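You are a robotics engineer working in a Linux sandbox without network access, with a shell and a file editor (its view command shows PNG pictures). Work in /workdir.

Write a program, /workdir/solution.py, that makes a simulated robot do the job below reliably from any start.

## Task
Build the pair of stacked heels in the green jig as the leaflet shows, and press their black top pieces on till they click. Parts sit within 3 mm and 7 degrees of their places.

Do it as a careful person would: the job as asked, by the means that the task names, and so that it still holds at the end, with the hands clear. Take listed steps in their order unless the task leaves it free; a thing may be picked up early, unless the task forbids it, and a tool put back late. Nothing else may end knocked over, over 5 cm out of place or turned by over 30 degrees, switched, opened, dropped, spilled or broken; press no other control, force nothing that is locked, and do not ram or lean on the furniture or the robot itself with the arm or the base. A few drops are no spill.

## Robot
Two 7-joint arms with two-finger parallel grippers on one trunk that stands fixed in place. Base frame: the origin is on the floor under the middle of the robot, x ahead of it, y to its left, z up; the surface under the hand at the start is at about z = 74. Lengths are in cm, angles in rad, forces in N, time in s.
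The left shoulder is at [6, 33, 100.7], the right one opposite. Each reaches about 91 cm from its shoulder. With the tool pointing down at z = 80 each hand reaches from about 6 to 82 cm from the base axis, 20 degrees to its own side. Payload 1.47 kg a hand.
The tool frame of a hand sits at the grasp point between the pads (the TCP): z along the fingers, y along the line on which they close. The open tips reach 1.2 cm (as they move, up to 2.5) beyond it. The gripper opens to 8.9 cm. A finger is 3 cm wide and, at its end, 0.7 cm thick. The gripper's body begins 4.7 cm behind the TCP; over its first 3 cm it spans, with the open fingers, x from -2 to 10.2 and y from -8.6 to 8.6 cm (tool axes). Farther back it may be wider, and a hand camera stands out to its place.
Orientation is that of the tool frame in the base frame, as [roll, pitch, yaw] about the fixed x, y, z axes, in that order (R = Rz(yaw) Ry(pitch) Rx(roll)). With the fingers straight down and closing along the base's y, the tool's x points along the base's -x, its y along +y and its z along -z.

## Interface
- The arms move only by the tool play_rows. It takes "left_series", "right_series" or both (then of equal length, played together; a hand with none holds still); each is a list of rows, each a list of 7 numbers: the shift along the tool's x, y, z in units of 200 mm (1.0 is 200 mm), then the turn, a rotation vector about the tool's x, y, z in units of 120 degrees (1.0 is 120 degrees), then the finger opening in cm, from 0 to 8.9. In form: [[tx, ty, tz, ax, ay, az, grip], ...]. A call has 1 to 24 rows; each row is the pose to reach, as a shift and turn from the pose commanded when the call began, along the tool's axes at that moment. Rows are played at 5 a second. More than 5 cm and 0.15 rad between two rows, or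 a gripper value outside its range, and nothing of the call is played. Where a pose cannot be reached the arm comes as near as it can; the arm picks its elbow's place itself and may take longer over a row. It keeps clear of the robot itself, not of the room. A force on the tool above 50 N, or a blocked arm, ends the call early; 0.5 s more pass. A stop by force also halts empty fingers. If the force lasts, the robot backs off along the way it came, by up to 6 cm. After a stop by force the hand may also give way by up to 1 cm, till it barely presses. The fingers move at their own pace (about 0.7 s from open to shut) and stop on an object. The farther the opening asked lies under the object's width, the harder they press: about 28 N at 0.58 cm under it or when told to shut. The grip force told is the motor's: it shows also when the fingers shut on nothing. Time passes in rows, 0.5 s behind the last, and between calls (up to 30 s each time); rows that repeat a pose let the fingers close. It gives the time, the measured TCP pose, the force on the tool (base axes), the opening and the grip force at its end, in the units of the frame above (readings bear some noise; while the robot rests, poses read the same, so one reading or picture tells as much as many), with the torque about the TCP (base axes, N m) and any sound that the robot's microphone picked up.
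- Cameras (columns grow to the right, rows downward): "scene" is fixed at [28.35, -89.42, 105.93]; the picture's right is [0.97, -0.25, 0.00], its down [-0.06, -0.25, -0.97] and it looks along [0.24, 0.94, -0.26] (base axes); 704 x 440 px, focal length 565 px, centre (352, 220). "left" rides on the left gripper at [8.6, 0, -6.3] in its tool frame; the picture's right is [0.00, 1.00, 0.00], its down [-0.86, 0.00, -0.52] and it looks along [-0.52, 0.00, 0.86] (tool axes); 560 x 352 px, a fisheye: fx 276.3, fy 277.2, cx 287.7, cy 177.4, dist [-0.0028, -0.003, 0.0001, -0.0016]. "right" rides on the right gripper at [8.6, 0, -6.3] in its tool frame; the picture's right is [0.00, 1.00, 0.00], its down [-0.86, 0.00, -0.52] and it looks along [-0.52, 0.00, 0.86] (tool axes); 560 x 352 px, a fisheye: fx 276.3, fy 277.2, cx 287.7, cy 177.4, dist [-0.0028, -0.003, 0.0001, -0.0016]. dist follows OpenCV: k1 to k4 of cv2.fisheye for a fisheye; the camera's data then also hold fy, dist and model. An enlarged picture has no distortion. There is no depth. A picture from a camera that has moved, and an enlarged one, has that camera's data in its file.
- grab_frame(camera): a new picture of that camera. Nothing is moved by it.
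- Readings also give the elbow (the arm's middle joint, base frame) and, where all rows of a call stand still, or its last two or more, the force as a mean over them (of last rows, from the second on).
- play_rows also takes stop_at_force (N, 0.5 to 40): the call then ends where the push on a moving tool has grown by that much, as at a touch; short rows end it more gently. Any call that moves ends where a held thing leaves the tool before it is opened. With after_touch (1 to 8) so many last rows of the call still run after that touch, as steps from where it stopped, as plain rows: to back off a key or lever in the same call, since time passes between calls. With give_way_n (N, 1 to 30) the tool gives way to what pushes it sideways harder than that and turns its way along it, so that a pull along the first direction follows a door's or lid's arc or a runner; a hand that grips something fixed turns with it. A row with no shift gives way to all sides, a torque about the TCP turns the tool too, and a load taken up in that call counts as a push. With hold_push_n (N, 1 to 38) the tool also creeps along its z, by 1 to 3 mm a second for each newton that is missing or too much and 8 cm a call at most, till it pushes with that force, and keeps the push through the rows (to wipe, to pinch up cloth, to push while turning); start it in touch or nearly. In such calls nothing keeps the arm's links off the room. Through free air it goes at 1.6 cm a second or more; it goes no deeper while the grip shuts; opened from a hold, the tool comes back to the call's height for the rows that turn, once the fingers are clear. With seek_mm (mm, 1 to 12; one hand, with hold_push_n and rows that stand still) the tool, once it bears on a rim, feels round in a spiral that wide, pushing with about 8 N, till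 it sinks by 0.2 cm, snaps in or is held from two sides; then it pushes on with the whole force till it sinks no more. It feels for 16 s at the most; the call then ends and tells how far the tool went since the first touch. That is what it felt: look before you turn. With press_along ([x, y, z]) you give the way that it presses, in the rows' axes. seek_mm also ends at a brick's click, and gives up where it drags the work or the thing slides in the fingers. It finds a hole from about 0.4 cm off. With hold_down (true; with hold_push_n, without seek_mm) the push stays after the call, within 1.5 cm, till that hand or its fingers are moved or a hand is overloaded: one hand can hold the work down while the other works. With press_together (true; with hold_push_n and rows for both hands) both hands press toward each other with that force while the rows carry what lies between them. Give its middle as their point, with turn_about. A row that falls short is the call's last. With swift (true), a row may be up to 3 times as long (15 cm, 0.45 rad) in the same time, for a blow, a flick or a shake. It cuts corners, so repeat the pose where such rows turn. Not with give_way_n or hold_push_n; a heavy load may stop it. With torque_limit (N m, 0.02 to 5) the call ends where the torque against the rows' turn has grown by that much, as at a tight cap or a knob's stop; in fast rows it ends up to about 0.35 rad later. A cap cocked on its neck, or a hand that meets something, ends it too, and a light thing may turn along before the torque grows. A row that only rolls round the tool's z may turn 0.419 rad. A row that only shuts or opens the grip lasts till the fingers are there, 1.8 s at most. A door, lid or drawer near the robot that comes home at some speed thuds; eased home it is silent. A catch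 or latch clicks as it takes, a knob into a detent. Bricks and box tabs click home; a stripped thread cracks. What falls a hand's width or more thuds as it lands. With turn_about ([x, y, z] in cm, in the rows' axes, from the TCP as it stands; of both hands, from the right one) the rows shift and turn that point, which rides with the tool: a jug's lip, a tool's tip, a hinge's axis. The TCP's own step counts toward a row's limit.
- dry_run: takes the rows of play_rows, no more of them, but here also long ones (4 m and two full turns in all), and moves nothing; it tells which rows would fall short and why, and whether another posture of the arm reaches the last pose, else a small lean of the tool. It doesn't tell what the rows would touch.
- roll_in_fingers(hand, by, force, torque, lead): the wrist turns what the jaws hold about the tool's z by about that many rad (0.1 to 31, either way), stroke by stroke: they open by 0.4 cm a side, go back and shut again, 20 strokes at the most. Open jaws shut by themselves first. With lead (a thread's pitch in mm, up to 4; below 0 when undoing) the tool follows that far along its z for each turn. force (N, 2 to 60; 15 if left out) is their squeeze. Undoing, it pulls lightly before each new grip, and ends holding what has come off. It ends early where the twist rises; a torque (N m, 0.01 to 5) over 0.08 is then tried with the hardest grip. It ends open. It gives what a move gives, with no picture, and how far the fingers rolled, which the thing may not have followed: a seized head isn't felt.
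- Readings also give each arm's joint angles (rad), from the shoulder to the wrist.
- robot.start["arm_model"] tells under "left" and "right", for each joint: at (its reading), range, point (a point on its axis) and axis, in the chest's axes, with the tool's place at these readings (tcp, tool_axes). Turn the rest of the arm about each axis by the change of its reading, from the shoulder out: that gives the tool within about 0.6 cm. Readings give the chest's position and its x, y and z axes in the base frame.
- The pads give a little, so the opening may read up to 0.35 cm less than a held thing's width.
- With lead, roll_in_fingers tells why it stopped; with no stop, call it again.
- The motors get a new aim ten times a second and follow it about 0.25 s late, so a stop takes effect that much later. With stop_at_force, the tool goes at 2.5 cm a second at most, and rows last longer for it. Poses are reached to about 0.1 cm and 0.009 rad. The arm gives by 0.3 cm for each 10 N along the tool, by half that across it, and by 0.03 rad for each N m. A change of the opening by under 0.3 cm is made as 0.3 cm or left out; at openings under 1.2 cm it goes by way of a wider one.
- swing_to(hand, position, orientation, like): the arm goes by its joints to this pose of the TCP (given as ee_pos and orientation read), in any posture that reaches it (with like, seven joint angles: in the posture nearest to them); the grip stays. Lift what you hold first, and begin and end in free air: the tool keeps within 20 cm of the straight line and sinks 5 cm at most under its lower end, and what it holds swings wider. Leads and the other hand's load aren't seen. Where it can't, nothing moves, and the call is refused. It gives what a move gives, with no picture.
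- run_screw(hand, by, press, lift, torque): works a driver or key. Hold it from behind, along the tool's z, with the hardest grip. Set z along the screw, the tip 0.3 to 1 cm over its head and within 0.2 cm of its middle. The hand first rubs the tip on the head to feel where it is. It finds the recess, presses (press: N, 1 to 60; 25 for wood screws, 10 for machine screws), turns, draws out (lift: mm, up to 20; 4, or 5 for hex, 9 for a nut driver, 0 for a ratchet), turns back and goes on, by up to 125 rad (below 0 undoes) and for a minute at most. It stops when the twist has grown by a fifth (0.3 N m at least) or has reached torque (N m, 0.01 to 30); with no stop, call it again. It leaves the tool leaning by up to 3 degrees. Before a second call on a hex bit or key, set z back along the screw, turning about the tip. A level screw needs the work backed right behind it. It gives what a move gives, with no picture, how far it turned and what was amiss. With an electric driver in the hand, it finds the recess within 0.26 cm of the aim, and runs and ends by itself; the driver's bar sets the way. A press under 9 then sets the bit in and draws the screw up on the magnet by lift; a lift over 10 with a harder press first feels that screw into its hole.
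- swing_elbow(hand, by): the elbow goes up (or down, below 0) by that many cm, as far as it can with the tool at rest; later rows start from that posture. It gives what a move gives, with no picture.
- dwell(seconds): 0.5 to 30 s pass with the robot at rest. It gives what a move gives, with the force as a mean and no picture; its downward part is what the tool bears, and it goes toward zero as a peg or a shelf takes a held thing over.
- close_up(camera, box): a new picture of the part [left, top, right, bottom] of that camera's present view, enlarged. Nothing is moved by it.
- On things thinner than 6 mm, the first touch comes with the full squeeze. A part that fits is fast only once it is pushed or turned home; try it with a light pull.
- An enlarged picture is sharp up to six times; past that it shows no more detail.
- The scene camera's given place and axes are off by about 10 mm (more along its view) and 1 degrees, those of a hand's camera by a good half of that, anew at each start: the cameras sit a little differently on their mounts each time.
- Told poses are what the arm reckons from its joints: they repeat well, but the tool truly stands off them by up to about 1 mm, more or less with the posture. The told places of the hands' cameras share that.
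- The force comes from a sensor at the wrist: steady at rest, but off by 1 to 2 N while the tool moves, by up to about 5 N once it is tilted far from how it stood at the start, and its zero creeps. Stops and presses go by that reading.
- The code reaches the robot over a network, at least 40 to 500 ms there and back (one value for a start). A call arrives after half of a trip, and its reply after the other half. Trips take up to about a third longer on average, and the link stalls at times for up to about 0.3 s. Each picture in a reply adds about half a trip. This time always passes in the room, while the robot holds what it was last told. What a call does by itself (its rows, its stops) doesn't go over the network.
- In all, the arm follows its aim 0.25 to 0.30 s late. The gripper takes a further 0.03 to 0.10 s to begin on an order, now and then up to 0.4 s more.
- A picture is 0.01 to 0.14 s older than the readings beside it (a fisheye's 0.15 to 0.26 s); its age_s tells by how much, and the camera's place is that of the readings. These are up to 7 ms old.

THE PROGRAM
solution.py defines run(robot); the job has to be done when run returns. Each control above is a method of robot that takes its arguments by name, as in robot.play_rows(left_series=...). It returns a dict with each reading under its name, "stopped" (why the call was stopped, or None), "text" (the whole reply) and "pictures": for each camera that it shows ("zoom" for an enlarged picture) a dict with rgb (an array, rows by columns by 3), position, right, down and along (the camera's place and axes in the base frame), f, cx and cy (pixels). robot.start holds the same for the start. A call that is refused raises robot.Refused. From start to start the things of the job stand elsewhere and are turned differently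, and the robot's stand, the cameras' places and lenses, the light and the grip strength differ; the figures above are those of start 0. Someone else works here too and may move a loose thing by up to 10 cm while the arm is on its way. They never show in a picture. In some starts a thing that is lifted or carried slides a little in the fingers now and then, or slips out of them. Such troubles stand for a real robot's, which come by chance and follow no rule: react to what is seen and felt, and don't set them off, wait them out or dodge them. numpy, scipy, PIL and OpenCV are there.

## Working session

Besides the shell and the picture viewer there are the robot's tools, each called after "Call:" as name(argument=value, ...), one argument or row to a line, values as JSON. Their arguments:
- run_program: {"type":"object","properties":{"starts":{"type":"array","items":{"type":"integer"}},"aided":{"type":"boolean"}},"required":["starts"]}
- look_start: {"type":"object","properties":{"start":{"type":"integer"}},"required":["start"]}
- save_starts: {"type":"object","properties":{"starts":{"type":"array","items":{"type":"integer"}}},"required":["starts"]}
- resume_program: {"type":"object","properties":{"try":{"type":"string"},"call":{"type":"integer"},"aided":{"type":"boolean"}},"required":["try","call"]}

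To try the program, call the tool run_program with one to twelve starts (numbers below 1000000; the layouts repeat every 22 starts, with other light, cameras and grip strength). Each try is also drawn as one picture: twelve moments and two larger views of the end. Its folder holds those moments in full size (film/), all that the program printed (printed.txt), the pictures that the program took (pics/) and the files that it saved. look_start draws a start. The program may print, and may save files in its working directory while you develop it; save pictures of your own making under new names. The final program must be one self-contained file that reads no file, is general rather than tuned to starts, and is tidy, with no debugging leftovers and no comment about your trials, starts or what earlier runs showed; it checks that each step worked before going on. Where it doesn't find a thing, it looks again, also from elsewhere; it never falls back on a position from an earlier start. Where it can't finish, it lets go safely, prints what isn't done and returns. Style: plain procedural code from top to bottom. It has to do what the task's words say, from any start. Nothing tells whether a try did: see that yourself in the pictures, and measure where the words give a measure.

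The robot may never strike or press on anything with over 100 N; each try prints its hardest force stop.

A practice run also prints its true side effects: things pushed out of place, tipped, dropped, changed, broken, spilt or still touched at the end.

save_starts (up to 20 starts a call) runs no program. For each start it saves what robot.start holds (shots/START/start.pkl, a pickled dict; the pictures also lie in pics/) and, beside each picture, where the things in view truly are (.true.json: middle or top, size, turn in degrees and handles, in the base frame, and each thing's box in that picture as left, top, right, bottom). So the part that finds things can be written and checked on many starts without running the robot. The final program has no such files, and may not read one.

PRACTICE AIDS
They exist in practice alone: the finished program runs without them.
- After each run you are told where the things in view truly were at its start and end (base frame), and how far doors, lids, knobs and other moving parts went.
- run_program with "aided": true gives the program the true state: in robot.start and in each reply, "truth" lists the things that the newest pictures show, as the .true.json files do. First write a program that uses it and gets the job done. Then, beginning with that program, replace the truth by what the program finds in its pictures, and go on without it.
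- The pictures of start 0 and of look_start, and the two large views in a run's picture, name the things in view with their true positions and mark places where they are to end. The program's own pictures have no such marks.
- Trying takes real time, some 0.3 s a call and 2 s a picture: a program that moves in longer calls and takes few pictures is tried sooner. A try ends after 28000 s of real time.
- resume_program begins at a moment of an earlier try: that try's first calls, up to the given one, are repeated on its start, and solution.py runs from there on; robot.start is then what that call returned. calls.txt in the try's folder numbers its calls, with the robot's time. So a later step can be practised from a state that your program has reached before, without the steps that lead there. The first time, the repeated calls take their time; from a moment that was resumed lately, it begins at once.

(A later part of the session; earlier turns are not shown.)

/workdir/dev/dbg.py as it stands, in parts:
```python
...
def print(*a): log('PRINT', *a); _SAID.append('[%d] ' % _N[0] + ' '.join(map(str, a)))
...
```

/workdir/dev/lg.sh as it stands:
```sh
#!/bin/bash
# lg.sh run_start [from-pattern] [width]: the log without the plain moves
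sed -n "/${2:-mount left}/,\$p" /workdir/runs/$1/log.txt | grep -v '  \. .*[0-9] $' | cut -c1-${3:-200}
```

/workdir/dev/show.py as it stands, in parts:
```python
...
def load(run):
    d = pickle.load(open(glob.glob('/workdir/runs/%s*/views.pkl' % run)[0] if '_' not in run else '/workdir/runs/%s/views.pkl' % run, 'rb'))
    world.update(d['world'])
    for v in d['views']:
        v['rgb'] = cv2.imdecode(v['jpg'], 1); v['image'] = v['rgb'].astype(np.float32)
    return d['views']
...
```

```bash
cd /workdir; grep -n -v "^ *$" runs/016_start23/log.txt | sed -n 60,150p | cut -c1-260
```

```text
60:[78 229]   . play_ l 23 stop=5 [41.03, 7.35, 83.92] F [2.0, 1.3, 1.1] gap 5.8 J 0.1 1.3 0.7 0.9 -3.1 -1.7 0.9 ['left hand out of reach, approached as far as the arm can: row 1 (row 1: joint 5, 6 at its end (1 is at the shoulder); short by 0.2 cm and 0.052 r
61:[79 232]   . play_ l 3  [41.04, 7.35, 83.93] F [1.9, 1.2, 1.0] gap 5.8 J 0.1 1.3 0.7 0.9 -3.1 -1.7 0.9 
62:[80 233]   . play_ l 7  [40.86, 7.44, 86.53] F [2.1, 1.2, 0.8] gap 5.8 J 0.1 1.2 0.7 1.0 -3.0 -1.7 0.9 ['left hand out of reach, approached as far as the arm can: row 5 (row 5: joint 5, 6 at its end (1 is at the shoulder); short by 1.2 cm and 0.0 rad)']
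63:[80 235] INJECT failed the fingers did not get hold of a top piece
64:[80 235] INJECT done
65:[80 235] ===== seat left 0 3.2 (37.00 -3.00 75.50 | 0.0 0.0 130.7) (61.15 -9.02 76.52 | 0.0 0.0 -90.2) (0.00 0.05 1.33 | 180.0 0.0 180.0)
66:[81 235]   . play_ l 21  [36.97, -3.06, 83.07] F [0.4, 0.5, 0.5] gap 7.33 J 1.2 0.8 -0.6 1.5 -2.7 -1.0 2.8 
67:[83 242] again seat 0.66 (37.10 -2.95 75.50 | 0.1 0.3 130.2) seat[37.1, -3.0, 74.8] y-50.0 t180
68:[83 242] upturned seat True holes 0.04
69:[83 242] ===== seat left None 0.0 (37.11 -2.95 75.50 | 0.0 0.0 130.2) (43.00 -12.00 76.80 | 90.0 0.0 79.5) (0.00 0.67 1.04 | 180.0 -55.0 -90.0)
70:[84 242]   . play_ l 23  [57.25, 48.5, 97.63] F [0.4, 0.4, 0.7] gap 7.33 J -0.1 1.0 -0.7 0.6 -2.6 -1.6 2.9 ['left hand out of reach, approached as far as the arm can: row 21 (row 21: joint 6 at its end (1 is at the shoulder); short by 1.7 cm and 0.035 rad)'
71:[85 250]   . play_ l 23  [44.64, 17.36, 89.33] F [0.2, -0.3, 0.1] gap 6.99 J 1.5 1.9 -2.1 2.2 -1.6 -1.7 3.1 ['left hand out of reach, approached as far as the arm can: row 14 (row 14: joint 6, 7 at its end (1 is at the shoulder); short by 2.9 cm and 0.052 r
72:[86 254]   . play_ l 16  [57.7, 48.6, 97.75] F [0.4, 0.0, 0.3] gap 6.99 J -0.1 1.0 -0.8 0.5 -2.5 -1.7 2.9 ['left hand out of reach, approached as far as the arm can: row 14 (row 14: joint 6 at its end (1 is at the shoulder); short by 1.5 cm and 0.035 rad)']
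73:[87 258]   . play_ l 23  [45.18, 17.92, 89.46] F [-0.1, -0.6, 0.0] gap 6.99 J 1.5 1.9 -2.1 2.2 -1.6 -1.6 3.1 ['left hand out of reach, approached as far as the arm can: row 13 (row 13: joint 7 at its end (1 is at the shoulder); short by 0.6 cm and 0.017 rad
74:[87 262] PRINT Trouble: the left hand did not get where it was sent.
75:[87 262] ===== seat left 0 3.2 (37.11 -2.95 75.50 | 0.0 0.0 130.2) (61.15 -9.02 76.52 | 0.0 0.0 -90.2) (0.00 0.05 1.33 | 180.0 0.0 180.0)
76:[88 262]   . play_ l 15  [57.64, 48.58, 97.47] F [0.3, 0.3, 0.4] gap 6.99 J -0.1 1.0 -0.9 0.6 -2.4 -1.7 2.9 ['left hand out of reach, approached as far as the arm can: row 13 (row 13: joint 6 at its end (1 is at the shoulder); short by 1.6 cm and 0.035 rad)
77:[89 266]   . play_ l 23  [37.0, -2.97, 83.45] F [0.4, 0.6, 0.2] gap 7.33 J 1.4 0.8 -0.8 1.5 -2.5 -1.1 2.6 
78:[91 273] again seat 0.67 (37.09 -2.96 75.46 | 0.0 0.3 130.2) seat[37.1, -3.0, 74.8] y-50.0 t180
79:[91 273] upturned seat True holes 0.05
80:[91 273] ===== seat left None 0.0 (37.10 -2.96 75.50 | 0.0 0.0 130.2) (43.00 -12.00 76.80 | 90.0 0.0 79.5) (0.00 0.67 1.04 | 180.0 -55.0 -90.0)
81:[92 273]   . play_ l 23  [57.36, 48.32, 97.55] F [0.3, 0.4, 0.5] gap 7.33 J -0.2 1.0 -0.6 0.5 -2.7 -1.7 3.0 ['left hand out of reach, approached as far as the arm can: row 21 (row 21: joint 6 at its end (1 is at the shoulder); short by 1.9 cm and 0.035 rad)
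82:[93 281]   . play_ l 23  [44.97, 17.4, 89.27] F [-0.1, -0.2, 0.1] gap 6.99 J 1.5 1.9 -2.1 2.2 -1.6 -1.7 3.1 ['left hand out of reach, approached as far as the arm can: row 14 (row 14: joint 6, 7 at its end (1 is at the shoulder); short by 3.1 cm and 0.052 r
83:[94 285]   . play_ l 16  [57.6, 48.83, 97.67] F [-0.3, 0.1, 0.5] gap 6.99 J -0.1 1.0 -0.8 0.6 -2.5 -1.7 2.9 ['left hand out of reach, approached as far as the arm can: row 14 (row 14: joint 6 at its end (1 is at the shoulder); short by 1.5 cm and 0.017 rad)
84:[95 289]   . play_ l 23  [45.16, 17.84, 89.4] F [-0.2, -0.4, 0.6] gap 6.99 J 1.5 1.9 -2.1 2.2 -1.6 -1.6 3.1 ['left hand out of reach, approached as far as the arm can: row 13 (row 13: joint 6, 7 at its end (1 is at the shoulder); short by 0.6 cm and 0.017 r
85:[95 292] PRINT Trouble: the left hand did not get where it was sent.
86:[95 292] ===== seat left 0 3.2 (37.10 -2.96 75.50 | 0.0 0.0 130.2) (61.15 -9.02 76.52 | 0.0 0.0 -90.2) (0.00 0.05 1.33 | 180.0 0.0 180.0)
87:[96 292]   . play_ l 15  [57.56, 48.87, 97.57] F [0.2, 0.2, 0.2] gap 6.99 J -0.1 1.0 -0.9 0.6 -2.4 -1.7 2.9 ['left hand out of reach, approached as far as the arm can: row 13 (row 13: joint 6 at its end (1 is at the shoulder); short by 1.5 cm and 0.035 rad)
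88:[97 296]   . play_ l 23  [36.96, -3.12, 83.07] F [0.3, 0.5, 0.2] gap 7.33 J 1.4 0.8 -0.8 1.5 -2.5 -1.1 2.7 
89:[99 302] again seat 0.67 (37.10 -2.94 75.45 | 0.0 0.3 130.2) seat[37.1, -3.0, 74.8] y-50.0 t180
90:[99 302] upturned seat True holes 0.05
91:[99 302] ===== seat left None 0.0 (37.10 -2.94 75.50 | 0.0 0.0 130.2) (43.00 -12.00 76.80 | 90.0 0.0 79.5) (0.00 0.67 1.04 | 180.0 -55.0 -90.0)
92:[100 302]   . play_ l 23  [57.41, 48.21, 97.41] F [0.3, 0.4, 0.7] gap 7.33 J -0.2 1.0 -0.6 0.5 -2.6 -1.7 3.0 ['left hand out of reach, approached as far as the arm can: row 21 (row 21: joint 6 at its end (1 is at the shoulder); short by 1.9 cm and 0.035 rad
93:[101 310]   . play_ l 23  [44.67, 17.08, 89.14] F [0.1, -0.4, 0.2] gap 6.99 J 1.5 1.9 -2.1 2.2 -1.5 -1.7 3.1 ['left hand out of reach, approached as far as the arm can: row 14 (row 14: joint 6, 7 at its end (1 is at the shoulder); short by 2.7 cm and 0.052 
94:[102 314]   . play_ l 16  [57.44, 48.77, 97.52] F [0.6, 0.4, 0.7] gap 6.99 J -0.1 1.0 -0.8 0.6 -2.5 -1.6 2.9 ['left hand out of reach, approached as far as the arm can: row 14 (row 14: joint 6 at its end (1 is at the shoulder); short by 1.4 cm and 0.017 rad
95:[103 319]   . play_ l 23  [45.21, 18.0, 89.45] F [-0.2, -0.9, 0.4] gap 6.99 J 1.5 1.9 -2.1 2.2 -1.6 -1.7 3.1 ['left hand out of reach, approached as far as the arm can: row 13 (row 13: joint 6, 7 at its end (1 is at the shoulder); short by 0.6 cm and 0.017 
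96:[103 322] PRINT Trouble: the left hand did not get where it was sent.
97:[103 322] ===== seat left 0 3.2 (37.10 -2.94 75.50 | 0.0 0.0 130.2) (61.15 -9.02 76.52 | 0.0 0.0 -90.2) (0.00 0.05 1.33 | 180.0 0.0 180.0)
98:[104 322]   . play_ l 15  [57.52, 48.7, 97.54] F [0.2, 0.7, 0.6] gap 6.99 J -0.1 1.0 -0.9 0.6 -2.4 -1.7 2.9 ['left hand out of reach, approached as far as the arm can: row 13 (row 13: joint 6 at its end (1 is at the shoulder); short by 1.6 cm and 0.035 rad)
99:[105 326]   . play_ l 23  [36.9, -2.93, 83.08] F [0.3, 0.4, 0.4] gap 7.33 J 1.3 0.8 -0.8 1.5 -2.5 -1.1 2.7 
100:[107 333] again seat 0.66 (37.08 -2.96 75.48 | 0.1 0.2 130.2) seat[37.1, -3.0, 74.8] y-50.0 t180
101:[107 333] upturned seat True holes 0.05
102:[107 333] ===== seat left None 0.0 (37.08 -2.97 75.50 | 0.0 0.0 130.2) (43.00 -12.00 76.80 | 90.0 0.0 79.5) (0.00 0.67 1.04 | 180.0 -55.0 -90.0)
103:[108 333]   . play_ l 23  [57.42, 48.35, 97.44] F [0.2, 0.4, 0.6] gap 7.33 J -0.2 1.0 -0.5 0.5 -2.7 -1.6 3.0 ['left hand out of reach, approached as far as the arm can: row 21 (row 21: joint 6, 7 at its end (1 is at the shoulder); short by 1.8 cm and 0.035
104:[109 341]   . play_ l 23  [45.0, 17.61, 89.05] F [0.1, -0.3, 0.3] gap 6.99 J 1.6 1.9 -2.1 2.2 -1.6 -1.6 3.1 ['left hand out of reach, approached as far as the arm can: row 13 (row 13: joint 7 at its end (1 is at the shoulder); short by 0.3 cm and 0.0 rad)'
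105:[110 345]   . play_ l 16  [57.47, 48.64, 97.69] F [0.2, 0.2, 0.6] gap 6.99 J -0.1 1.0 -0.9 0.7 -2.4 -1.7 2.9 ['left hand out of reach, approached as far as the arm can: row 14 (row 14: joint 6 at its end (1 is at the shoulder); short by 1.5 cm and 0.035 ra
106:[111 350]   . play_ l 23  [45.28, 18.09, 89.5] F [0.0, -0.3, 0.2] gap 6.99 J 1.5 1.9 -2.1 2.2 -1.6 -1.7 3.1 ['left hand out of reach, approached as far as the arm can: row 13 (row 13: joint 6, 7 at its end (1 is at the shoulder); short by 0.8 cm and 0.017 
107:[111 354] PRINT Trouble: the left hand did not get where it was sent.
108:[111 354] ===== seat left 0 3.2 (37.08 -2.97 75.50 | 0.0 0.0 130.2) (61.15 -9.02 76.52 | 0.0 0.0 -90.2) (0.00 0.05 1.33 | 180.0 0.0 180.0)
109:[112 354]   . play_ l 15  [57.48, 48.58, 97.78] F [0.3, 0.5, 0.9] gap 6.99 J -0.1 1.0 -0.9 0.6 -2.4 -1.7 2.9 ['left hand out of reach, approached as far as the arm can: row 13 (row 13: joint 6 at its end (1 is at the shoulder); short by 1.6 cm and 0.035 ra
110:[113 358]   . play_ l 23  [37.34, -3.12, 83.05] F [0.4, 0.5, 0.6] gap 7.33 J 1.4 0.8 -0.8 1.5 -2.5 -1.1 2.7 
111:[115 364] again seat 0.68 (37.10 -2.95 75.45 | 0.0 0.3 130.2) seat[37.1, -3.0, 74.8] y-50.0 t180
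112:[115 364] upturned seat True holes 0.06
113:[115 364] ===== seat left None 0.0 (37.11 -2.96 75.50 | 0.0 0.0 130.2) (43.00 -12.00 76.80 | 90.0 0.0 79.5) (0.00 0.67 1.04 | 180.0 -55.0 -90.0)
114:[116 364]   . play_ l 23  [57.42, 47.82, 97.29] F [0.7, 0.2, 0.3] gap 7.28 J -0.1 1.0 -0.8 0.6 -2.5 -1.7 2.9 ['left hand out of reach, approached as far as the arm can: row 21 (row 21: joint 6 at its end (1 is at the shoulder); short by 2.3 cm and 0.052 ra
115:[117 372]   . play_ l 22  [44.94, 17.26, 89.07] F [0.0, -0.2, 0.7] gap 6.99 J 1.6 1.8 -2.1 2.2 -1.6 -1.5 3.1 ['left hand out of reach, approached as far as the arm can: row 13 (row 13: joint 7 at its end (1 is at the shoulder); short by 2.0 cm and 0.035 ra
116:[118 376]   . play_ l 16  [57.49, 48.83, 97.73] F [0.4, 0.4, 1.0] gap 6.99 J -0.1 1.0 -0.8 0.6 -2.5 -1.7 2.9 ['left hand out of reach, approached as far as the arm can: row 14 (row 14: joint 6 at its end (1 is at the shoulder); short by 1.4 cm and 0.017 ra
117:[119 380]   . play_ l 23  [45.04, 17.96, 89.43] F [-0.1, 0.2, 0.5] gap 6.99 J 1.5 1.9 -2.1 2.2 -1.6 -1.6 3.1 ['left hand out of reach, approached as far as the arm can: row 13 (row 13: joint 6, 7 at its end (1 is at the shoulder); short by 0.5 cm and 0.017
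118:[119 384] PRINT Trouble: the left hand did not get where it was sent.
119:[119 384] ===== seat left 0 3.2 (37.11 -2.96 75.50 | 0.0 0.0 130.2) (61.15 -9.02 76.52 | 0.0 0.0 -90.2) (0.00 0.05 1.33 | 180.0 0.0 180.0)
120:[120 384]   . play_ l 15  [57.53, 48.63, 97.57] F [0.5, 0.2, 0.6] gap 6.99 J -0.1 1.0 -0.9 0.6 -2.4 -1.7 2.9 ['left hand out of reach, approached as far as the arm can: row 13 (row 13: joint 6 at its end (1 is at the shoulder); short by 1.6 cm and 0.035 ra
121:[121 388]   . play_ l 23  [37.01, -3.01, 83.11] F [0.6, 0.2, 0.9] gap 7.33 J 1.3 0.8 -0.8 1.5 -2.5 -1.1 2.7 
122:[123 393] again seat 0.66 (37.11 -2.97 75.47 | 0.0 0.3 130.2) seat[37.1, -3.0, 74.8] y-50.0 t180
123:[123 393] upturned seat True holes 0.05
124:[123 393] ===== seat left None 0.0 (37.11 -2.97 75.50 | 0.0 0.0 130.2) (43.00 -12.00 76.80 | 90.0 0.0 79.5) (0.00 0.67 1.04 | 180.0 -55.0 -90.0)
125:[124 393]   . play_ l 23  [57.25, 48.49, 97.58] F [0.2, 0.2, 0.7] gap 7.33 J -0.1 1.0 -0.7 0.6 -2.6 -1.7 2.9 ['left hand out of reach, approached as far as the arm can: row 21 (row 21: joint 6 at its end (1 is at the shoulder); short by 1.7 cm and 0.035 ra
126:[125 401]   . play_ l 23  [44.81, 17.39, 89.23] F [0.1, -0.2, 0.2] gap 6.99 J 1.5 1.9 -2.1 2.2 -1.6 -1.7 3.1 ['left hand out of reach, approached as far as the arm can: row 14 (row 14: joint 6, 7 at its end (1 is at the shoulder); short by 3.0 cm and 0.052
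127:[126 405]   . play_ l 16  [57.43, 48.86, 97.58] F [-0.2, 0.7, -0.1] gap 6.99 J -0.1 1.0 -0.9 0.6 -2.4 -1.7 2.9 ['left hand out of reach, approached as far as the arm can: row 14 (row 14: joint 6 at its end (1 is at the shoulder); short by 1.5 cm and 0.035 
128:[127 409]   . play_ l 23  [45.21, 17.99, 89.35] F [0.4, -0.1, 0.3] gap 6.99 J 1.5 1.9 -2.1 2.2 -1.6 -1.6 3.1 ['left hand out of reach, approached as far as the arm can: row 13 (row 13: joint 7 at its end (1 is at the shoulder); short by 0.7 cm and 0.017 ra
129:[127 412] PRINT Trouble: the left hand did not get where it was sent.
130:[127 412] ===== seat left 0 3.2 (37.11 -2.97 75.50 | 0.0 0.0 130.2) (61.15 -9.02 76.52 | 0.0 0.0 -90.2) (0.00 0.05 1.33 | 180.0 0.0 180.0)
131:[128 412]   . play_ l 15  [57.56, 48.63, 97.53] F [0.5, 0.3, 0.8] gap 6.99 J -0.1 1.0 -0.9 0.6 -2.4 -1.7 2.9 ['left hand out of reach, approached as far as the arm can: row 13 (row 13: joint 6 at its end (1 is at the shoulder); short by 1.6 cm and 0.035 ra
132:[129 416]   . play_ l 23  [36.99, -3.05, 83.12] F [0.6, 0.5, 0.6] gap 7.28 J 1.4 0.8 -0.8 1.5 -2.5 -1.1 2.6 
133:[131 422] again seat 0.67 (37.11 -2.97 75.47 | 0.1 0.3 130.2) seat[37.1, -3.0, 74.8] y-50.0 t180
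134:[131 422] upturned seat True holes 0.04
135:[131 422] ===== seat left None 0.0 (37.12 -2.97 75.50 | 0.0 0.0 130.2) (43.00 -12.00 76.80 | 90.0 0.0 79.5) (0.00 0.67 1.04 | 180.0 -55.0 -90.0)
136:[132 422]   . play_ l 23  [57.3, 48.41, 97.53] F [0.2, 0.5, 0.5] gap 7.28 J -0.2 1.0 -0.6 0.6 -2.7 -1.6 3.0 ['left hand out of reach, approached as far as the arm can: row 21 (row 21: joint 6 at its end (1 is at the shoulder); short by 1.7 cm and 0.035 rad
137:[133 431]   . play_ l 23  [44.72, 17.35, 89.06] F [0.1, -0.2, 0.3] gap 6.99 J 1.6 1.8 -2.1 2.2 -1.6 -1.5 3.1 ['left hand out of reach, approached as far as the arm can: row 14 (row 14: joint 7 at its end (1 is at the shoulder); short by 2.8 cm and 0.052 ra
138:[134 436]   . play_ l 16  [57.48, 48.92, 97.49] F [0.5, 0.3, 0.7] gap 6.99 J -0.1 1.0 -0.9 0.6 -2.4 -1.7 2.9 ['left hand out of reach, approached as far as the arm can: row 14 (row 14: joint 6 at its end (1 is at the shoulder); short by 1.4 cm and 0.017 ra
139:[135 440]   . play_ l 23  [45.19, 17.89, 89.37] F [0.5, -0.6, 0.4] gap 6.99 J 1.5 1.9 -2.1 2.2 -1.6 -1.6 3.1 ['left hand out of reach, approached as far as the arm can: row 13 (row 13: joint 6, 7 at its end (1 is at the shoulder); short by 0.6 cm and 0.017
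140:[135 444] PRINT Trouble: the left hand did not get where it was sent.
141:[135 444] ===== seat left 0 3.2 (37.12 -2.97 75.50 | 0.0 0.0 130.2) (61.15 -9.02 76.52 | 0.0 0.0 -90.2) (0.00 0.05 1.33 | 180.0 0.0 180.0)
142:[136 444]   . play_ l 15  [57.55, 48.69, 97.42] F [0.4, 0.5, 0.8] gap 6.99 J -0.1 1.0 -0.9 0.6 -2.4 -1.6 2.9 ['left hand out of reach, approached as far as the arm can: row 13 (row 13: joint 6 at its end (1 is at the shoulder); short by 1.6 cm and 0.035 ra
143:[137 448]   . play_ l 23  [36.91, -3.08, 83.36] F [0.1, 0.6, 0.5] gap 7.33 J 1.3 0.8 -0.8 1.5 -2.5 -1.1 2.7 
144:[139 454] again seat 0.66 (37.09 -2.95 75.46 | 0.1 0.3 130.2) seat[37.1, -3.0, 74.8] y-50.0 t180
145:[139 454] upturned seat True holes 0.05
146:[139 454] ===== seat left None 0.0 (37.09 -2.95 75.50 | 0.0 0.0 130.2) (43.00 -12.00 76.80 | 90.0 0.0 79.5) (0.00 0.67 1.04 | 180.0 -55.0 -90.0)
147:[140 454]   . play_ l 23  [57.37, 48.29, 97.41] F [0.4, 0.8, 0.4] gap 7.28 J -0.2 1.0 -0.6 0.5 -2.7 -1.7 3.0 ['left hand out of reach, approached as far as the arm can: row 21 (row 21: joint 6 at its end (1 is at the shoulder); short by 1.9 cm and 0.035 ra
148:[141 462]   . play_ l 23  [44.86, 17.25, 89.26] F [0.2, -0.2, 0.3] gap 6.99 J 1.5 1.9 -2.1 2.2 -1.6 -1.6 3.1 ['left hand out of reach, approached as far as the arm can: row 14 (row 14: joint 6, 7 at its end (1 is at the shoulder); short by 3.0 cm and 0.052
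149:[142 466]   . play_ l 16  [57.46, 48.97, 97.61] F [0.0, 0.5, 1.1] gap 6.99 J -0.1 1.0 -0.9 0.6 -2.4 -1.6 2.9 ['left hand out of reach, approached as far as the arm can: row 14 (row 14: joint 6 at its end (1 is at the shoulder); short by 1.4 cm and 0.017 ra
150:[143 470]   . play_ l 23  [45.03, 17.98, 89.25] F [0.0, -0.2, 0.7] gap 6.99 J 1.5 1.9 -2.1 2.2 -1.6 -1.7 3.1 ['left hand out of reach, approached as far as the arm can: row 13 (row 13: joint 6, 7 at its end (1 is at the shoulder); short by 0.5 cm and 0.017
```

```bash
cd /workdir; grep -v "^ *$" runs/016_start23/log.txt | sed -n 28,61p | cut -c1-235; python3 - <<'E'
import pickle,glob,numpy as np
np.set_printoptions(precision=3,suppress=True)
s=pickle.load(open(sorted(glob.glob('shots/*/start.pkl'))[0],'rb'))
for h in ('left','right'):
    for k,v in s['arm_model'][h].items(): print(h,k,np.array(v).tolist())
E
```

```text
[47 117] mount left (-0.41 -0.31 0.47 | -0.2 -0.2 0.7) jig (61.14 -15.02 75.52 | 0.0 0.0 -90.2) ['br', 'to', 'ho', 'se', 'ta', 'ta', 'se', 'br', 're', 're', 'to', 'ho']
[47 117] mount right (0.04 -0.62 0.92 | -0.4 -0.4 0.4) jig (61.18 -14.98 75.49 | 0.0 0.0 -90.1) ['br', 'to', 'ho', 'se', 'ta', 'ta', 'se', 'br', 're', 're', 'to', 'ho']
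[47 117] ===== seat right None 0.0 (53.18 -40.56 75.53 | 0.4 -0.0 -71.7) (37.00 -3.00 76.80 | 90.0 0.0 134.1) (0.00 0.67 1.04 | 180.0 -55.0 -90.0)
[48 117]   . play_ l 24  [58.55, 37.34, 95.28] F [-0.2, 0.4, 0.1] gap 8.89 J -0.6 0.2 0.5 1.8 -0.1 1.1 -0.4 
[49 138]   . play_ l 8  [58.1, 50.02, 98.0] F [0.1, 0.4, 0.0] gap 8.89 J -0.7 0.3 0.4 1.7 -0.1 1.2 0.1 
[50 141]   . play_ r 24  [53.71, -40.28, 83.85] F [-0.3, 1.1, -0.9] gap 6.99 J 0.2 1.1 -0.4 1.0 -0.0 2.0 2.7 
[51 147]   . play_ r 2  [53.86, -40.37, 83.77] F [-0.3, 1.0, -0.9] gap 6.99 J 0.2 1.1 -0.4 1.0 -0.0 2.0 2.7 
[53 148] again seat 0.93 (53.23 -40.59 75.53 | 0.1 0.0 -71.1) seat[53.3, -40.6, 74.7] y-71.0 t0
[54 148]   . play_ r 22 stop=5 [53.88, -40.41, 76.52] F [-0.3, 1.2, -0.8] gap 6.99 J 0.2 1.2 -0.4 1.0 -0.0 1.9 2.7 
[55 155]   . play_ r 3  [53.88, -40.4, 76.54] F [-0.4, 1.3, -0.6] gap 5.8 J 0.2 1.2 -0.4 1.0 -0.0 1.9 2.7 
[56 157]   . play_ r 24  [45.96, -21.87, 85.67] F [-0.6, 0.3, -0.8] gap 5.8 J 0.6 -0.0 -0.2 2.4 -0.3 0.7 1.6 
[57 163]   . play_ r 19  [37.76, -2.23, 85.01] F [-0.5, 1.0, -1.3] gap 5.8 J 0.8 0.5 0.0 1.6 -0.0 1.6 0.0 
[58 168]   . play_ r 24 stop=4 [37.79, -2.26, 77.51] F [-0.7, 0.4, 1.7] gap 5.8 J 0.8 0.7 -0.0 1.7 0.0 1.4 -0.0 
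[59 174]   . play_ r 4 stop=4 [37.79, -2.24, 77.51] F [-0.7, 0.9, -0.4] gap 5.8 J 0.8 0.7 -0.0 1.7 0.0 1.4 -0.0 ['stopped in row 2 (right hand):']
[60 175]   . play_ r 3  [37.72, -2.29, 77.53] F [-0.6, 0.8, -0.9] gap 6.99 J 0.8 0.7 -0.0 1.7 0.0 1.4 -0.0 
[61 177]   . play_ r 8  [37.68, -2.31, 83.85] F [-0.5, 0.7, -1.3] gap 6.99 J 0.8 0.6 -0.0 1.7 0.0 1.5 0.0 
[61 179] ===== seat left None 0.0 (35.92 -4.04 76.80 | 90.0 0.0 -45.9) (37.00 -3.00 75.50 | 0.0 0.0 130.7) (0.00 0.67 1.04 | 180.0 -55.0 -90.0)
[62 179]   . play_ r 21  [58.2, -50.05, 97.82] F [-0.6, 0.0, -0.1] gap 6.99 J 0.1 0.3 -0.5 1.7 0.1 1.2 -0.1 
[63 184]   . play_ l 24  [35.29, -4.74, 83.74] F [-1.1, -0.2, -0.2] gap 6.99 J 0.4 0.6 0.9 2.0 -1.0 1.4 -0.6 
[64 190]   . play_ l 2  [35.13, -4.77, 83.85] F [0.0, -0.1, -0.1] gap 6.99 J 0.4 0.5 0.9 2.0 -1.0 1.4 -0.6 
[66 192] again seat 0.70 (35.89 -3.98 76.85 | 90.1 0.1 -46.4) seat[36.5, -3.5, 76.9] y134.0 t90
[67 192]   . play_ l 20 stop=5 [35.12, -4.7, 77.48] F [-0.5, -0.3, 0.3] gap 6.99 J 0.4 0.7 0.8 2.0 -1.1 1.3 -0.5 
[68 198]   . play_ l 3  [35.11, -4.69, 77.5] F [-0.5, -0.4, 0.4] gap 5.8 J 0.4 0.7 0.8 2.0 -1.1 1.3 -0.5 
[69 199]   . play_ l 24  [35.84, -3.98, 85.67] F [0.1, 0.1, -0.8] gap 5.8 J -0.1 0.1 1.0 2.4 -0.3 0.4 0.5 
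[70 205]   . play_ l 15  [36.53, -3.46, 83.98] F [0.0, -0.4, -0.7] gap 5.8 J 0.7 0.6 0.7 1.9 -1.1 1.6 2.6 
[71 209]   . play_ l 24 stop=4 [36.58, -3.44, 76.51] F [-0.2, -0.9, 0.0] gap 5.8 J 0.7 0.8 0.6 1.9 -1.2 1.5 2.7 ['stopped in row 24 (left hand):']
[72 215]   . play_ l 3  [36.58, -3.44, 76.51] F [-0.1, -0.7, 0.0] gap 6.99 J 0.7 0.8 0.6 1.9 -1.2 1.5 2.7 
[73 217]   . play_ l 8  [36.51, -3.4, 83.86] F [-0.1, -0.4, -0.2] gap 6.99 J 0.7 0.6 0.7 1.9 -1.1 1.6 2.6 
[73 219] ===== top left None 0.0 (40.79 7.51 74.99 | -0.2 -0.2 -73.6) (43.00 -12.00 76.80 | 90.0 0.0 129.4) (0.00 0.84 1.66 | 180.0 -55.0 -90.0)
[74 219]   . play_ l 24  [40.44, 5.22, 83.91] F [2.4, 0.7, 0.0] gap 5.8 J -0.3 0.9 0.6 1.7 -2.6 -1.0 0.9 
[75 226]   . play_ l 9  [41.13, 7.38, 83.9] F [1.7, 1.4, 1.0] gap 5.8 J 0.1 1.3 0.7 0.9 -3.1 -1.6 0.9 ['left hand out of reach, approached as far as the arm can: row 7 (row 7: joint 5, 6 at its end (1 is at the shoulder); short by 0.6 
[77 229] again top 0.90 (40.69 7.34 75.08 | -0.0 -0.0 -74.3) iece[40.4, 7.3, 74.5] y-74.0 t0
[78 229]   . play_ l 23 stop=5 [41.03, 7.35, 83.92] F [2.0, 1.3, 1.1] gap 5.8 J 0.1 1.3 0.7 0.9 -3.1 -1.7 0.9 ['left hand out of reach, approached as far as the arm can: row 1 (row 1: joint 5, 6 at its end (1 is at the shoulder); short
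[79 232]   . play_ l 3  [41.04, 7.35, 83.93] F [1.9, 1.2, 1.0] gap 5.8 J 0.1 1.3 0.7 0.9 -3.1 -1.7 0.9 
left at [0.27332, -0.04241, 0.02217, 2.05251, 0.00035, 1.13254, -2.84576]
left range [[-3.05433, 3.05433], [-2.02458, 2.05949], [-3.05433, 3.05433], [-0.05236, 3.15905], [-3.05433, 3.05433], [-1.65806, 3.10669], [-3.05433, 3.05433]]
left point [[6.0, 33.0, 0.0], [6.0, 33.0, 0.0], [4.8, 33.34, 29.27], [9.82, 31.81, 29.5], [42.63, 21.83, 21.95], [42.63, 21.83, 21.95], [49.9, 19.63, 12.24]]
left axis [[0.0, 0.0, -1.0], [0.2699, 0.9629, 0.0], [0.0409, -0.0115, -0.9991], [0.2912, 0.9567, 0.0009], [-0.866, 0.2632, 0.4252], [0.291, 0.9567, 0.0006], [0.0007, -0.0009, 1.0]]
left slides [False, False, False, False, False, False, False]
left tcp [49.89, 19.64, -2.74]
left tool_axes [[-1.0, -0.0004, 0.0007], [-0.0004, 1.0, 0.0009], [-0.0007, 0.0009, -1.0]]
right at [1.45403, -0.32306, -0.87982, 2.06193, -0.25691, 1.29992, -2.47121]
right range [[-3.05433, 3.05433], [-2.02458, 2.05949], [-3.05433, 3.05433], [-0.05236, 3.15905], [-3.05433, 3.05433], [-1.65806, 3.10669], [-3.05433, 3.05433]]
right point [[6.0, -33.0, 0.0], [6.0, -33.0, 0.0], [4.92, -42.24, 27.78], [9.3, -39.56, 28.85], [37.94, -19.34, 26.86], [37.94, -19.34, 26.86], [43.89, -14.62, 17.15]]
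right axis [[0.0, 0.0, 1.0], [-0.9932, 0.1165, 0.0], [-0.037, -0.3153, 0.9483], [-0.5479, 0.8, 0.2446], [0.7544, 0.5989, -0.2688], [-0.6218, 0.7832, -0.0001], [-0.0009, -0.0009, -1.0]]
right slides [False, False, False, False, False, False, False]
right tcp [43.87, -14.63, 2.17]
right tool_axes [[-1.0, -0.0006, 0.0009], [-0.0006, 1.0, -0.0009], [-0.0009, -0.0009, -1.0]]
```

```bash
cd /workdir; for r in 016_start26 016_start27; do echo == $r; grep -n -B4 "did not get where" runs/$r/log.txt | cut -c1-250 | head -24; done
```

```text
== 016_start26
629-[739 2028]   . play_ r 19  [66.08, 5.33, 88.3] F [1.5, -1.1, -0.2] gap 8.88 J 0.5 1.2 0.5 0.4 -0.5 1.6 1.0 ['right hand out of reach, approached as far as the arm can: row 10 (row 10: the arm is stretched; short by 1.0 cm and 0.0 rad)']
630-[740 2033]   . play_ r 22  [58.03, -50.06, 98.17] F [1.5, -0.8, -0.5] gap 8.88 J -0.7 0.3 0.5 1.7 -0.1 1.2 0.1 
631-[741 2038]   . play_ r 24  [66.08, 5.32, 88.3] F [1.0, -0.8, -1.2] gap 8.88 J 0.5 1.2 0.4 0.4 -0.4 1.6 1.0 ['right hand out of reach, approached as far as the arm can: row 24 (row 24: the arm is stretched; short by 0.8 cm and 0.0 rad)']
632-[742 2044]   . play_ r 9  [66.09, 5.32, 88.35] F [1.4, -0.9, -0.4] gap 8.88 J 0.5 1.2 0.4 0.4 -0.4 1.6 1.0 ['right hand out of reach, approached as far as the arm can: row 1 (row 1: the arm is stretched; short by 2.2 cm and 0.0 rad)']
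633:[742 2044] PRINT Trouble: the right hand did not get where it was sent.
== 016_start27
256-[285 769]   . play_ r 23  [58.04, -50.0, 98.1] F [0.1, 0.0, -0.1] gap 8.86 J -1.2 0.5 1.1 1.7 -0.4 1.3 0.3 
257-[286 775]   . swing r 0  [58.0, -49.98, 98.08] F [0.0, 0.0, 0.0] gap 8.86 J -0.3 0.2 -0.0 1.7 0.0 1.2 -0.0 
258-[287 777]   . play_ r 24  [65.14, 6.88, 88.5] F [-0.5, -0.1, 0.1] gap 8.86 J 0.6 1.2 0.1 0.4 -0.1 1.6 0.9 ['right hand out of reach, approached as far as the arm can: row 24 (row 24: the arm is stretched; short by 1.1 cm and 0.0 rad)']
259-[288 782]   . play_ r 6  [65.16, 6.81, 88.45] F [-0.4, -0.1, 0.0] gap 8.86 J 0.6 1.2 0.1 0.4 -0.1 1.6 0.9 ['right hand out of reach, approached as far as the arm can: row 1 (row 1: the arm is stretched; short by 2.3 cm and 0.0 rad)']
260:[288 783] PRINT Trouble: the right hand did not get where it was sent.
--
341-[387 1035]   . play_ r 24  [65.16, 6.93, 88.32] F [0.3, -0.4, -0.4] gap 8.86 J 0.5 1.2 0.3 0.4 -0.3 1.5 0.9 ['right hand out of reach, approached as far as the arm can: row 18 (row 18: the arm is stretched; short by 0.8 cm and 0.0 rad)']
342-[388 1042]   . play_ r 23  [58.03, -50.04, 98.02] F [0.3, -0.5, -0.5] gap 8.86 J -0.4 0.3 0.1 1.7 -0.0 1.2 -0.0 
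343-[389 1047]   . play_ r 24  [65.1, 6.93, 88.32] F [0.1, -0.5, -0.7] gap 8.86 J 0.5 1.2 0.2 0.4 -0.2 1.5 0.9 ['right hand out of reach, approached as far as the arm can: row 24 (row 24: the arm is stretched; short by 0.9 cm and 0.0 rad)']
344-[390 1053]   . play_ r 6  [65.14, 6.89, 88.22] F [0.0, -0.2, -0.6] gap 8.86 J 0.5 1.2 0.2 0.4 -0.2 1.5 0.9 ['right hand out of reach, approached as far as the arm can: row 1 (row 1: the arm is stretched; short by 2.2 cm and 0.0 rad)']
345:[390 1054] PRINT Trouble: the right hand did not get where it was sent.
--
439-[506 1352]   . play_ r 24  [65.12, 6.93, 88.29] F [-0.2, -0.6, -0.3] gap 8.86 J 0.5 1.2 0.4 0.4 -0.4 1.5 1.0 ['right hand out of reach, approached as far as the arm can: row 18 (row 18: the arm is stretched; short by 0.8 cm and 0.0 rad)']
440-[507 1358]   . play_ r 23  [57.85, -50.09, 97.93] F [-0.2, -0.5, -0.4] gap 8.86 J -0.6 0.3 0.3 1.7 -0.1 1.2 0.0 
441-[508 1364]   . play_ r 24  [65.07, 7.0, 88.42] F [0.0, -0.5, 0.1] gap 8.86 J 0.5 1.2 0.4 0.4 -0.3 1.5 1.0 ['right hand out of reach, approached as far as the arm can: row 24 (row 24: the arm is stretched; short by 0.8 cm and 0.0 rad)']
442-[509 1370]   . play_ r 6  [65.16, 6.99, 88.43] F [-0.1, -0.6, -0.4] gap 8.86 J 0.5 1.2 0.3 0.4 -0.3 1.5 0.9 ['right hand out of reach, approached as far as the arm can: row 1 (row 1: the arm is stretched; short by 2.2 cm and 0.0 rad)']
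443:[509 1370] PRINT Trouble: the right hand did not get where it was sent.
--
537-[624 1671]   . play_ r 24  [65.15, 6.88, 88.3] F [-0.2, -0.8, -0.4] gap 8.86 J 0.6 1.2 0.1 0.3 -0.1 1.6 0.9 ['right hand out of reach, approached as far as the arm can: row 18 (row 18: the arm is stretched; short by 0.8 cm and 0.0 rad)']
538-[625 1678]   . play_ r 23  [57.96, -50.0, 98.13] F [0.3, -0.7, -0.3] gap 8.86 J -0.2 0.2 -0.1 1.7 0.0 1.2 -0.0 
539-[626 1684]   . play_ r 24  [65.12, 7.02, 88.53] F [0.1, -0.9, 0.0] gap 8.86 J 0.6 1.2 0.1 0.4 -0.1 1.5 0.9 ['right hand out of reach, approached as far as the arm can: row 24 (row 24: the arm is stretched; short by 0.8 cm and 0.0 rad)']
540-[627 1690]   . play_ r 6  [65.12, 6.97, 88.48] F [0.0, -0.5, 0.0] gap 8.86 J 0.6 1.2 0.1 0.4 -0.1 1.5 0.9 ['right hand out of reach, approached as far as the arm can: row 1 (row 1: the arm is stretched; short by 2.2 cm and 0.0 rad)']
541:[627 1691] PRINT Trouble: the right hand did not get where it was sent.
--
```

```bash
cd /workdir; dev/lg.sh 016_start26 "===== dowel" 230 | grep -v "^.*  \. play" | head -70
```

```text
[160 457] ===== dowel right 2 0.7 (64.56 -12.69 79.17 | 0.0 0.2 14.3) (60.76 5.10 80.01 | 0.0 0.0 45.0) (-0.40 0.00 0.68 | 180.0 0.0 0.0)
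[163 463] again holder 0.92 (65.75 -10.23 75.99 | 0.3 -0.2 59.5) dowe[64.5, -12.3, 76.9] y-120.0 t0
[168 477] PRINT Trouble: INJECTED drop.
[168 477] ===== look for dowel [62.65 -5.75 86.79]
[171 480] patches [([76.5, 27.9], 3.4), ([57.8, -8.4], 2.4)] TRUTH seat[61.3, 4.1, 75.7] y-90.0 t0 dowe[67.0, -8.0, 76.9] y-120.0 t0 dowe[57.8, -8.4, 74.4] y52.0 t90  hol[65.8, -10.2, 75.0] y-120.0 t0
[175 490] stray dowel 0.38 dowel 0.35 dowel 0.46 dowel 0.37 ('(74.75 29.55 74.64 | 0.9 -79.3 -28.0)', array([76.77, 28.53, 74.21]), '')
[179 502] stray dowel 0.79 dowel 0.79 dowel 0.79 dowel 0.79 ('(55.96 -6.94 74.41 | 54.0 -89.3 -92.4)', array([57.76, -8.36, 74.4 ]), 'dowe[57.8, -8.4, 74.4] y52.0 t90')
[179 502] ===== dowel right 3 0.7 (67.01 -8.07 79.20 | 0.0 0.0 14.5) (60.76 2.90 80.01 | 0.0 0.0 22.0) (-0.40 0.00 0.68 | 180.0 0.0 0.0)
[182 509] again holder 0.90 (65.74 -10.23 75.92 | 0.4 -0.2 59.5)  hol[65.8, -10.2, 75.0] y-120.0 t0 dowe[67.0, -8.0, 76.9] y-120.0 t0
[187 523] PRINT Trouble: INJECTED drop.
[187 523] ===== dowel right 3 0.7 (64.47 -12.38 79.20 | 0.0 0.0 14.5) (60.76 2.90 80.01 | 0.0 0.0 22.0) (-0.40 0.00 0.68 | 180.0 0.0 0.0)
[190 526] again holder 0.91 (65.76 -10.22 75.96 | 0.4 -0.2 59.5) 
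[190 526] PRINT Trouble: a dowel is not where it was.
[190 526] ===== look for dowel [ 64.47 -12.38  76.9 ]
[193 531] patches [([77.0, 27.5], 2.7), ([65.2, -4.0], 1.4)] TRUTH dowe[65.1, -4.7, 76.3] y-121.0 t0 dowe[57.8, -8.4, 74.4] y52.0 t90  hol[65.8, -10.2, 75.0] y-120.0 t0
[197 541] stray dowel 0.49 dowel 0.49 dowel 0.49 dowel 0.49 ('(74.58 29.60 74.69 | -4.5 -81.2 -23.5)', array([76.59, 28.54, 74.34]), '')
[201 552] stray dowel 0.32 dowel 0.32 dowel 0.32 dowel 0.29 ('(65.25 -3.01 74.35 | 168.8 -83.2 92.8)', array([64.91, -5.27, 74.61]), 'dowe[65.1, -4.7, 76.3] y-121.0 t0')
[204 558] patches [([76.9, 27.8], 2.2), ([64.9, -4.1], 1.2)] TRUTH dowe[65.1, -4.7, 76.3] y-121.0 t0 dowe[57.8, -8.4, 74.4] y52.0 t90  hol[65.8, -10.2, 75.0] y-120.0 t0
[208 569] stray dowel 0.40 dowel 0.40 dowel 0.33 dowel 0.40 ('(74.52 28.77 76.28 | -0.7 -70.1 -17.8)', array([76.57, 28.08, 75.5 ]), '')
[212 581] stray dowel 0.29 dowel 0.32 dowel 0.27 dowel 0.28 ('(65.04 -4.34 75.08 | 171.9 -62.4 92.2)', array([64.79, -6.36, 76.14]), 'dowe[65.1, -4.7, 76.3] y-121.0 t0')
[214 587] patches [([66.4, -4.1], 1.8)] TRUTH dowe[65.1, -4.7, 76.3] y-121.0 t0 dowe[57.8, -8.4, 74.4] y52.0 t90  hol[65.8, -10.2, 75.0] y-120.0 t0
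[218 597] stray dowel 0.25 dowel 0.25 dowel 0.26 dowel 0.27 ('(64.41 -4.85 82.07 | -0.2 -52.3 -154.3)', array([62.76, -5.63, 80.67]), '')
[220 604] patches [([64.9, -1.6], 4.0), ([72.9, -54.1], 1.8), ([62.3, -54.1], 1.7), ([46.5, -54.1], 1.4)] TRUTH dowe[65.1, -4.7, 76.3] y-121.0 t0 dowe[57.8, -8.4, 74.4] y52.0 t90  hol[65.8, -10.2, 75.0] y-120.0 t0
[224 614] stray dowel 0.23 dowel 0.26 dowel 0.27 dowel 0.27 ('(65.10 -5.24 77.54 | -177.1 -58.2 101.3)', array([65.6 , -7.13, 78.75]), '')
[229 628] stray dowel 0.21 dowel 0.22 dowel 0.20 dowel 0.21 ('(72.30 -54.43 73.25 | -173.0 -69.4 162.4)', array([ 74.43, -54.81,  74.05]), '')
[233 640] stray dowel 0.30 dowel 0.29 dowel 0.25 dowel 0.30 ('(60.26 -55.42 74.79 | -3.6 -63.8 17.7)', array([ 62.26, -54.94,  73.78]), '')
[237 650] patches [([66.5, -2.5], 4.4)] TRUTH dowe[65.1, -4.7, 76.3] y-121.0 t0 dowe[57.8, -8.4, 74.4] y52.0 t90
[241 661] stray dowel 0.34 dowel 0.43 dowel 0.34 dowel 0.37 ('(64.94 -5.03 78.19 | 2.1 -82.3 -120.2)', array([63.87, -7.04, 77.88]), '')
[244 672] patches [] TRUTH dowe[65.1, -4.7, 76.3] y-121.0 t0 dowe[57.8, -8.4, 74.4] y52.0 t90  hol[65.8, -10.2, 75.0] y-120.0 t0
[246 678] patches [([76.0, 28.4], 1.8)] TRUTH dowe[65.1, -4.7, 76.3] y-121.0 t0 dowe[57.8, -8.4, 74.4] y52.0 t90  hol[65.8, -10.2, 75.0] y-120.0 t0
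[250 689] stray dowel 0.36 dowel 0.38 dowel 0.26 dowel 0.37 ('(74.85 29.98 75.81 | 12.6 -81.2 -52.6)', array([76.59, 28.52, 75.47]), '')
[253 695] patches [([85.0, 79.3], 2.7)] TRUTH dowe[65.1, -4.7, 76.3] y-121.0 t0 dowe[57.8, -8.4, 74.4] y52.0 t90
[257 705] stray dowel 0.23 dowel 0.23 dowel 0.25 dowel 0.24 ('(82.87 78.46 74.98 | 0.2 -68.1 17.2)', array([84.91, 79.1 , 74.12]), '')
[259 712] patches [([31.9, 79.2], 3.4)] TRUTH dowe[65.1, -4.7, 76.3] y-121.0 t0 dowe[57.8, -8.4, 74.4] y52.0 t90
[263 722] stray dowel 0.18 dowel 0.15 dowel 0.22 dowel 0.18 ('(28.92 80.13 74.91 | 9.1 -71.4 -18.2)', array([31.07, 79.8 , 74.19]), '')
[268 737] patches [([64.1, -4.6], 0.8)] TRUTH dowe[65.1, -4.7, 76.3] y-121.0 t0 dowe[57.8, -8.4, 74.4] y52.0 t90  hol[65.8, -10.2, 75.0] y-120.0 t0
[272 747] stray dowel 0.33 dowel 0.37 dowel 0.34 dowel 0.32 ('(60.53 -2.98 75.24 | -158.9 -88.4 158.3)', array([62.83, -3.  , 75.3 ]), '')
[274 753] patches [] TRUTH dowe[65.1, -4.7, 76.3] y-121.0 t0 dowe[57.8, -8.4, 74.4] y52.0 t90  hol[65.8, -10.2, 75.0] y-120.0 t0
[276 759] patches [([64.3, -2.3], 3.0), ([72.6, -53.9], 1.0)] TRUTH dowe[65.1, -4.7, 76.3] y-121.0 t0 dowe[57.8, -8.4, 74.4] y52.0 t90  hol[65.8, -10.2, 75.0] y-120.0 t0
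[280 769] stray dowel 0.23 dowel 0.23 dowel 0.21 dowel 0.22 ('(65.11 -5.24 77.48 | 176.7 -58.7 108.6)', array([65.61, -7.14, 78.68]), '')
[285 782] stray dowel 0.18 dowel 0.29 dowel 0.28 dowel 0.27 ('(71.35 -54.54 72.79 | -177.2 -60.9 162.6)', array([ 73.3 , -55.03,  73.9 ]), '')
[287 789] patches [([66.5, -2.1], 4.0)] TRUTH dowe[65.1, -4.7, 76.3] y-121.0 t0 dowe[57.8, -8.4, 74.4] y52.0 t90  hol[65.8, -10.2, 75.0] y-120.0 t0
[291 800] stray dowel 0.34 dowel 0.36 dowel 0.32 dowel 0.32 ('(65.21 -4.35 79.29 | -1.8 -81.8 -116.3)', array([64.14, -6.36, 78.96]), 'dowe[65.1, -4.7, 76.3] y-121.0 t0')
[295 815] patches [([101.4, 25.7], 1.0)] TRUTH dowe[65.1, -4.7, 76.3] y-121.0 t0 dowe[57.8, -8.4, 74.4] y52.0 t90  hol[65.8, -10.2, 75.0] y-120.0 t0
[299 825] stray dowel 0.21 dowel 0.19 dowel 0.15 dowel 0.18 ('(93.78 22.17 80.11 | -178.4 -66.0 -174.2)', array([95.87, 22.44, 81.04]), '')
[301 831] patches [([76.4, 28.2], 2.1)] TRUTH dowe[65.1, -4.7, 76.3] y-121.0 t0 dowe[57.8, -8.4, 74.4] y52.0 t90  hol[65.8, -10.2, 75.0] y-120.0 t0
[305 842] stray dowel 0.41 dowel 0.43 dowel 0.41 dowel 0.36 ('(74.87 29.97 75.86 | 8.8 -82.1 -48.1)', array([76.63, 28.53, 75.55]), '')
[308 848] patches [([74.8, 78.7], 4.4)] TRUTH dowe[65.1, -4.7, 76.3] y-121.0 t0 dowe[57.8, -8.4, 74.4] y52.0 t90
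[312 860] stray dowel 0.36 dowel 0.35 dowel 0.41 dowel 0.31 ('(76.91 78.26 75.75 | 2.4 -63.1 163.0)', array([74.92, 78.76, 74.71]), '')
[314 866] patches [([47.0, 78.7], 1.3), ([55.6, 78.7], 1.0)] TRUTH dowe[65.1, -4.7, 76.3] y-121.0 t0 dowe[57.8, -8.4, 74.4] y52.0 t90
[318 878] stray dowel 0.22 dowel 0.22 dowel 0.23 dowel 0.23 ('(48.27 75.05 75.35 | -173.2 -74.8 -18.6)', array([46.09, 75.5 , 75.95]), '')
[322 890] stray dowel 0.23 dowel 0.31 dowel 0.23 dowel 0.14 ('(53.42 75.89 75.13 | 165.0 -79.3 -157.3)', array([55.67, 76.18, 75.55]), '')
[322 890] PRINT Trouble: a dowel cannot be found.
[322 890] ===== look for dowel [ 64.47 -12.38  76.9 ]
[326 901] patches [([65.3, -3.9], 1.5)] TRUTH dowe[65.1, -4.7, 76.3] y-121.0 t0 dowe[57.8, -8.4, 74.4] y52.0 t90  hol[65.8, -10.2, 75.0] y-120.0 t0
[330 911] stray dowel 0.32 dowel 0.26 dowel 0.32 dowel 0.25 ('(65.02 -4.22 77.77 | -177.1 -57.3 89.9)', array([65.13, -6.15, 79.01]), 'dowe[65.1, -4.7, 76.3] y-121.0 t0')
[332 917] patches [] TRUTH dowe[65.1, -4.7, 76.3] y-121.0 t0 dowe[57.8, -8.4, 74.4] y52.0 t90  hol[65.8, -10.2, 75.0] y-120.0 t0
[336 930] patches [([76.0, 28.5], 1.7)] TRUTH dowe[65.1, -4.7, 76.3] y-121.0 t0 dowe[57.8, -8.4, 74.4] y52.0 t90  hol[65.8, -10.2, 75.0] y-120.0 t0
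[340 941] stray dowel 0.30 dowel 0.33 dowel 0.32 dowel 0.34 ('(74.88 29.94 75.82 | 9.4 -79.0 -51.1)', array([76.57, 28.45, 75.39]), '')
[343 946] patches [([85.8, 79.3], 4.7)] TRUTH dowe[65.1, -4.7, 76.3] y-121.0 t0 dowe[57.8, -8.4, 74.4] y52.0 t90
[347 957] stray dowel 0.24 dowel 0.24 dowel 0.26 dowel 0.27 ('(84.95 78.28 75.17 | 1.1 -68.6 17.2)', array([86.98, 78.95, 74.33]), '')
[349 963] patches [([31.7, 79.2], 3.2), ([45.0, 79.2], 8.6)] TRUTH dowe[65.1, -4.7, 76.3] y-121.0 t0 dowe[57.8, -8.4, 74.4] y52.0 t90
[353 973] stray dowel 0.18 dowel 0.19 dowel 0.18 dowel 0.17 ('(29.78 78.28 77.54 | -1.4 -65.9 -17.2)', array([31.77, 77.6 , 76.6 ]), '')
[357 986] stray dowel 0.22 dowel 0.21 dowel 0.24 dowel 0.17 ('(43.84 77.90 76.92 | -1.6 -66.0 -17.2)', array([45.83, 77.21, 75.99]), '')
[362 999] patches [([76.8, 27.9], 2.5), ([64.9, -4.2], 1.2)] TRUTH dowe[65.1, -4.7, 76.3] y-121.0 t0 dowe[57.8, -8.4, 74.4] y52.0 t90  hol[65.8, -10.2, 75.0] y-120.0 t0
[366 1010] stray dowel 0.37 dowel 0.38 dowel 0.37 dowel 0.39 ('(74.63 29.12 75.83 | 2.5 -73.1 -23.6)', array([76.68, 28.33, 75.16]), '')
[370 1021] stray dowel 0.26 dowel 0.31 dowel 0.27 dowel 0.26 ('(61.95 -2.08 75.89 | 5.7 -68.6 -46.5)', array([63.58, -3.47, 75.05]), 'dowe[65.1, -4.7, 76.3] y-121.0 t0')
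[372 1027] patches [([66.4, -4.1], 1.6)] TRUTH dowe[65.1, -4.7, 76.3] y-121.0 t0 dowe[57.8, -8.4, 74.4] y52.0 t90  hol[65.8, -10.2, 75.0] y-120.0 t0
[376 1037] stray dowel 0.25 dowel 0.26 dowel 0.26 dowel 0.26 ('(65.33 -4.52 76.92 | 173.9 -54.1 18.1)', array([63.49, -4.87, 78.26]), 'dowe[65.1, -4.7, 76.3] y-121.0 t0')
[378 1043] patches [([64.9, -1.6], 4.3), ([92.9, -54.2], 1.4)] TRUTH dowe[65.1, -4.7, 76.3] y-121.0 t0 dowe[57.8, -8.4, 74.4] y52.0 t90  hol[65.8, -10.2, 75.0] y-120.0 t0
```

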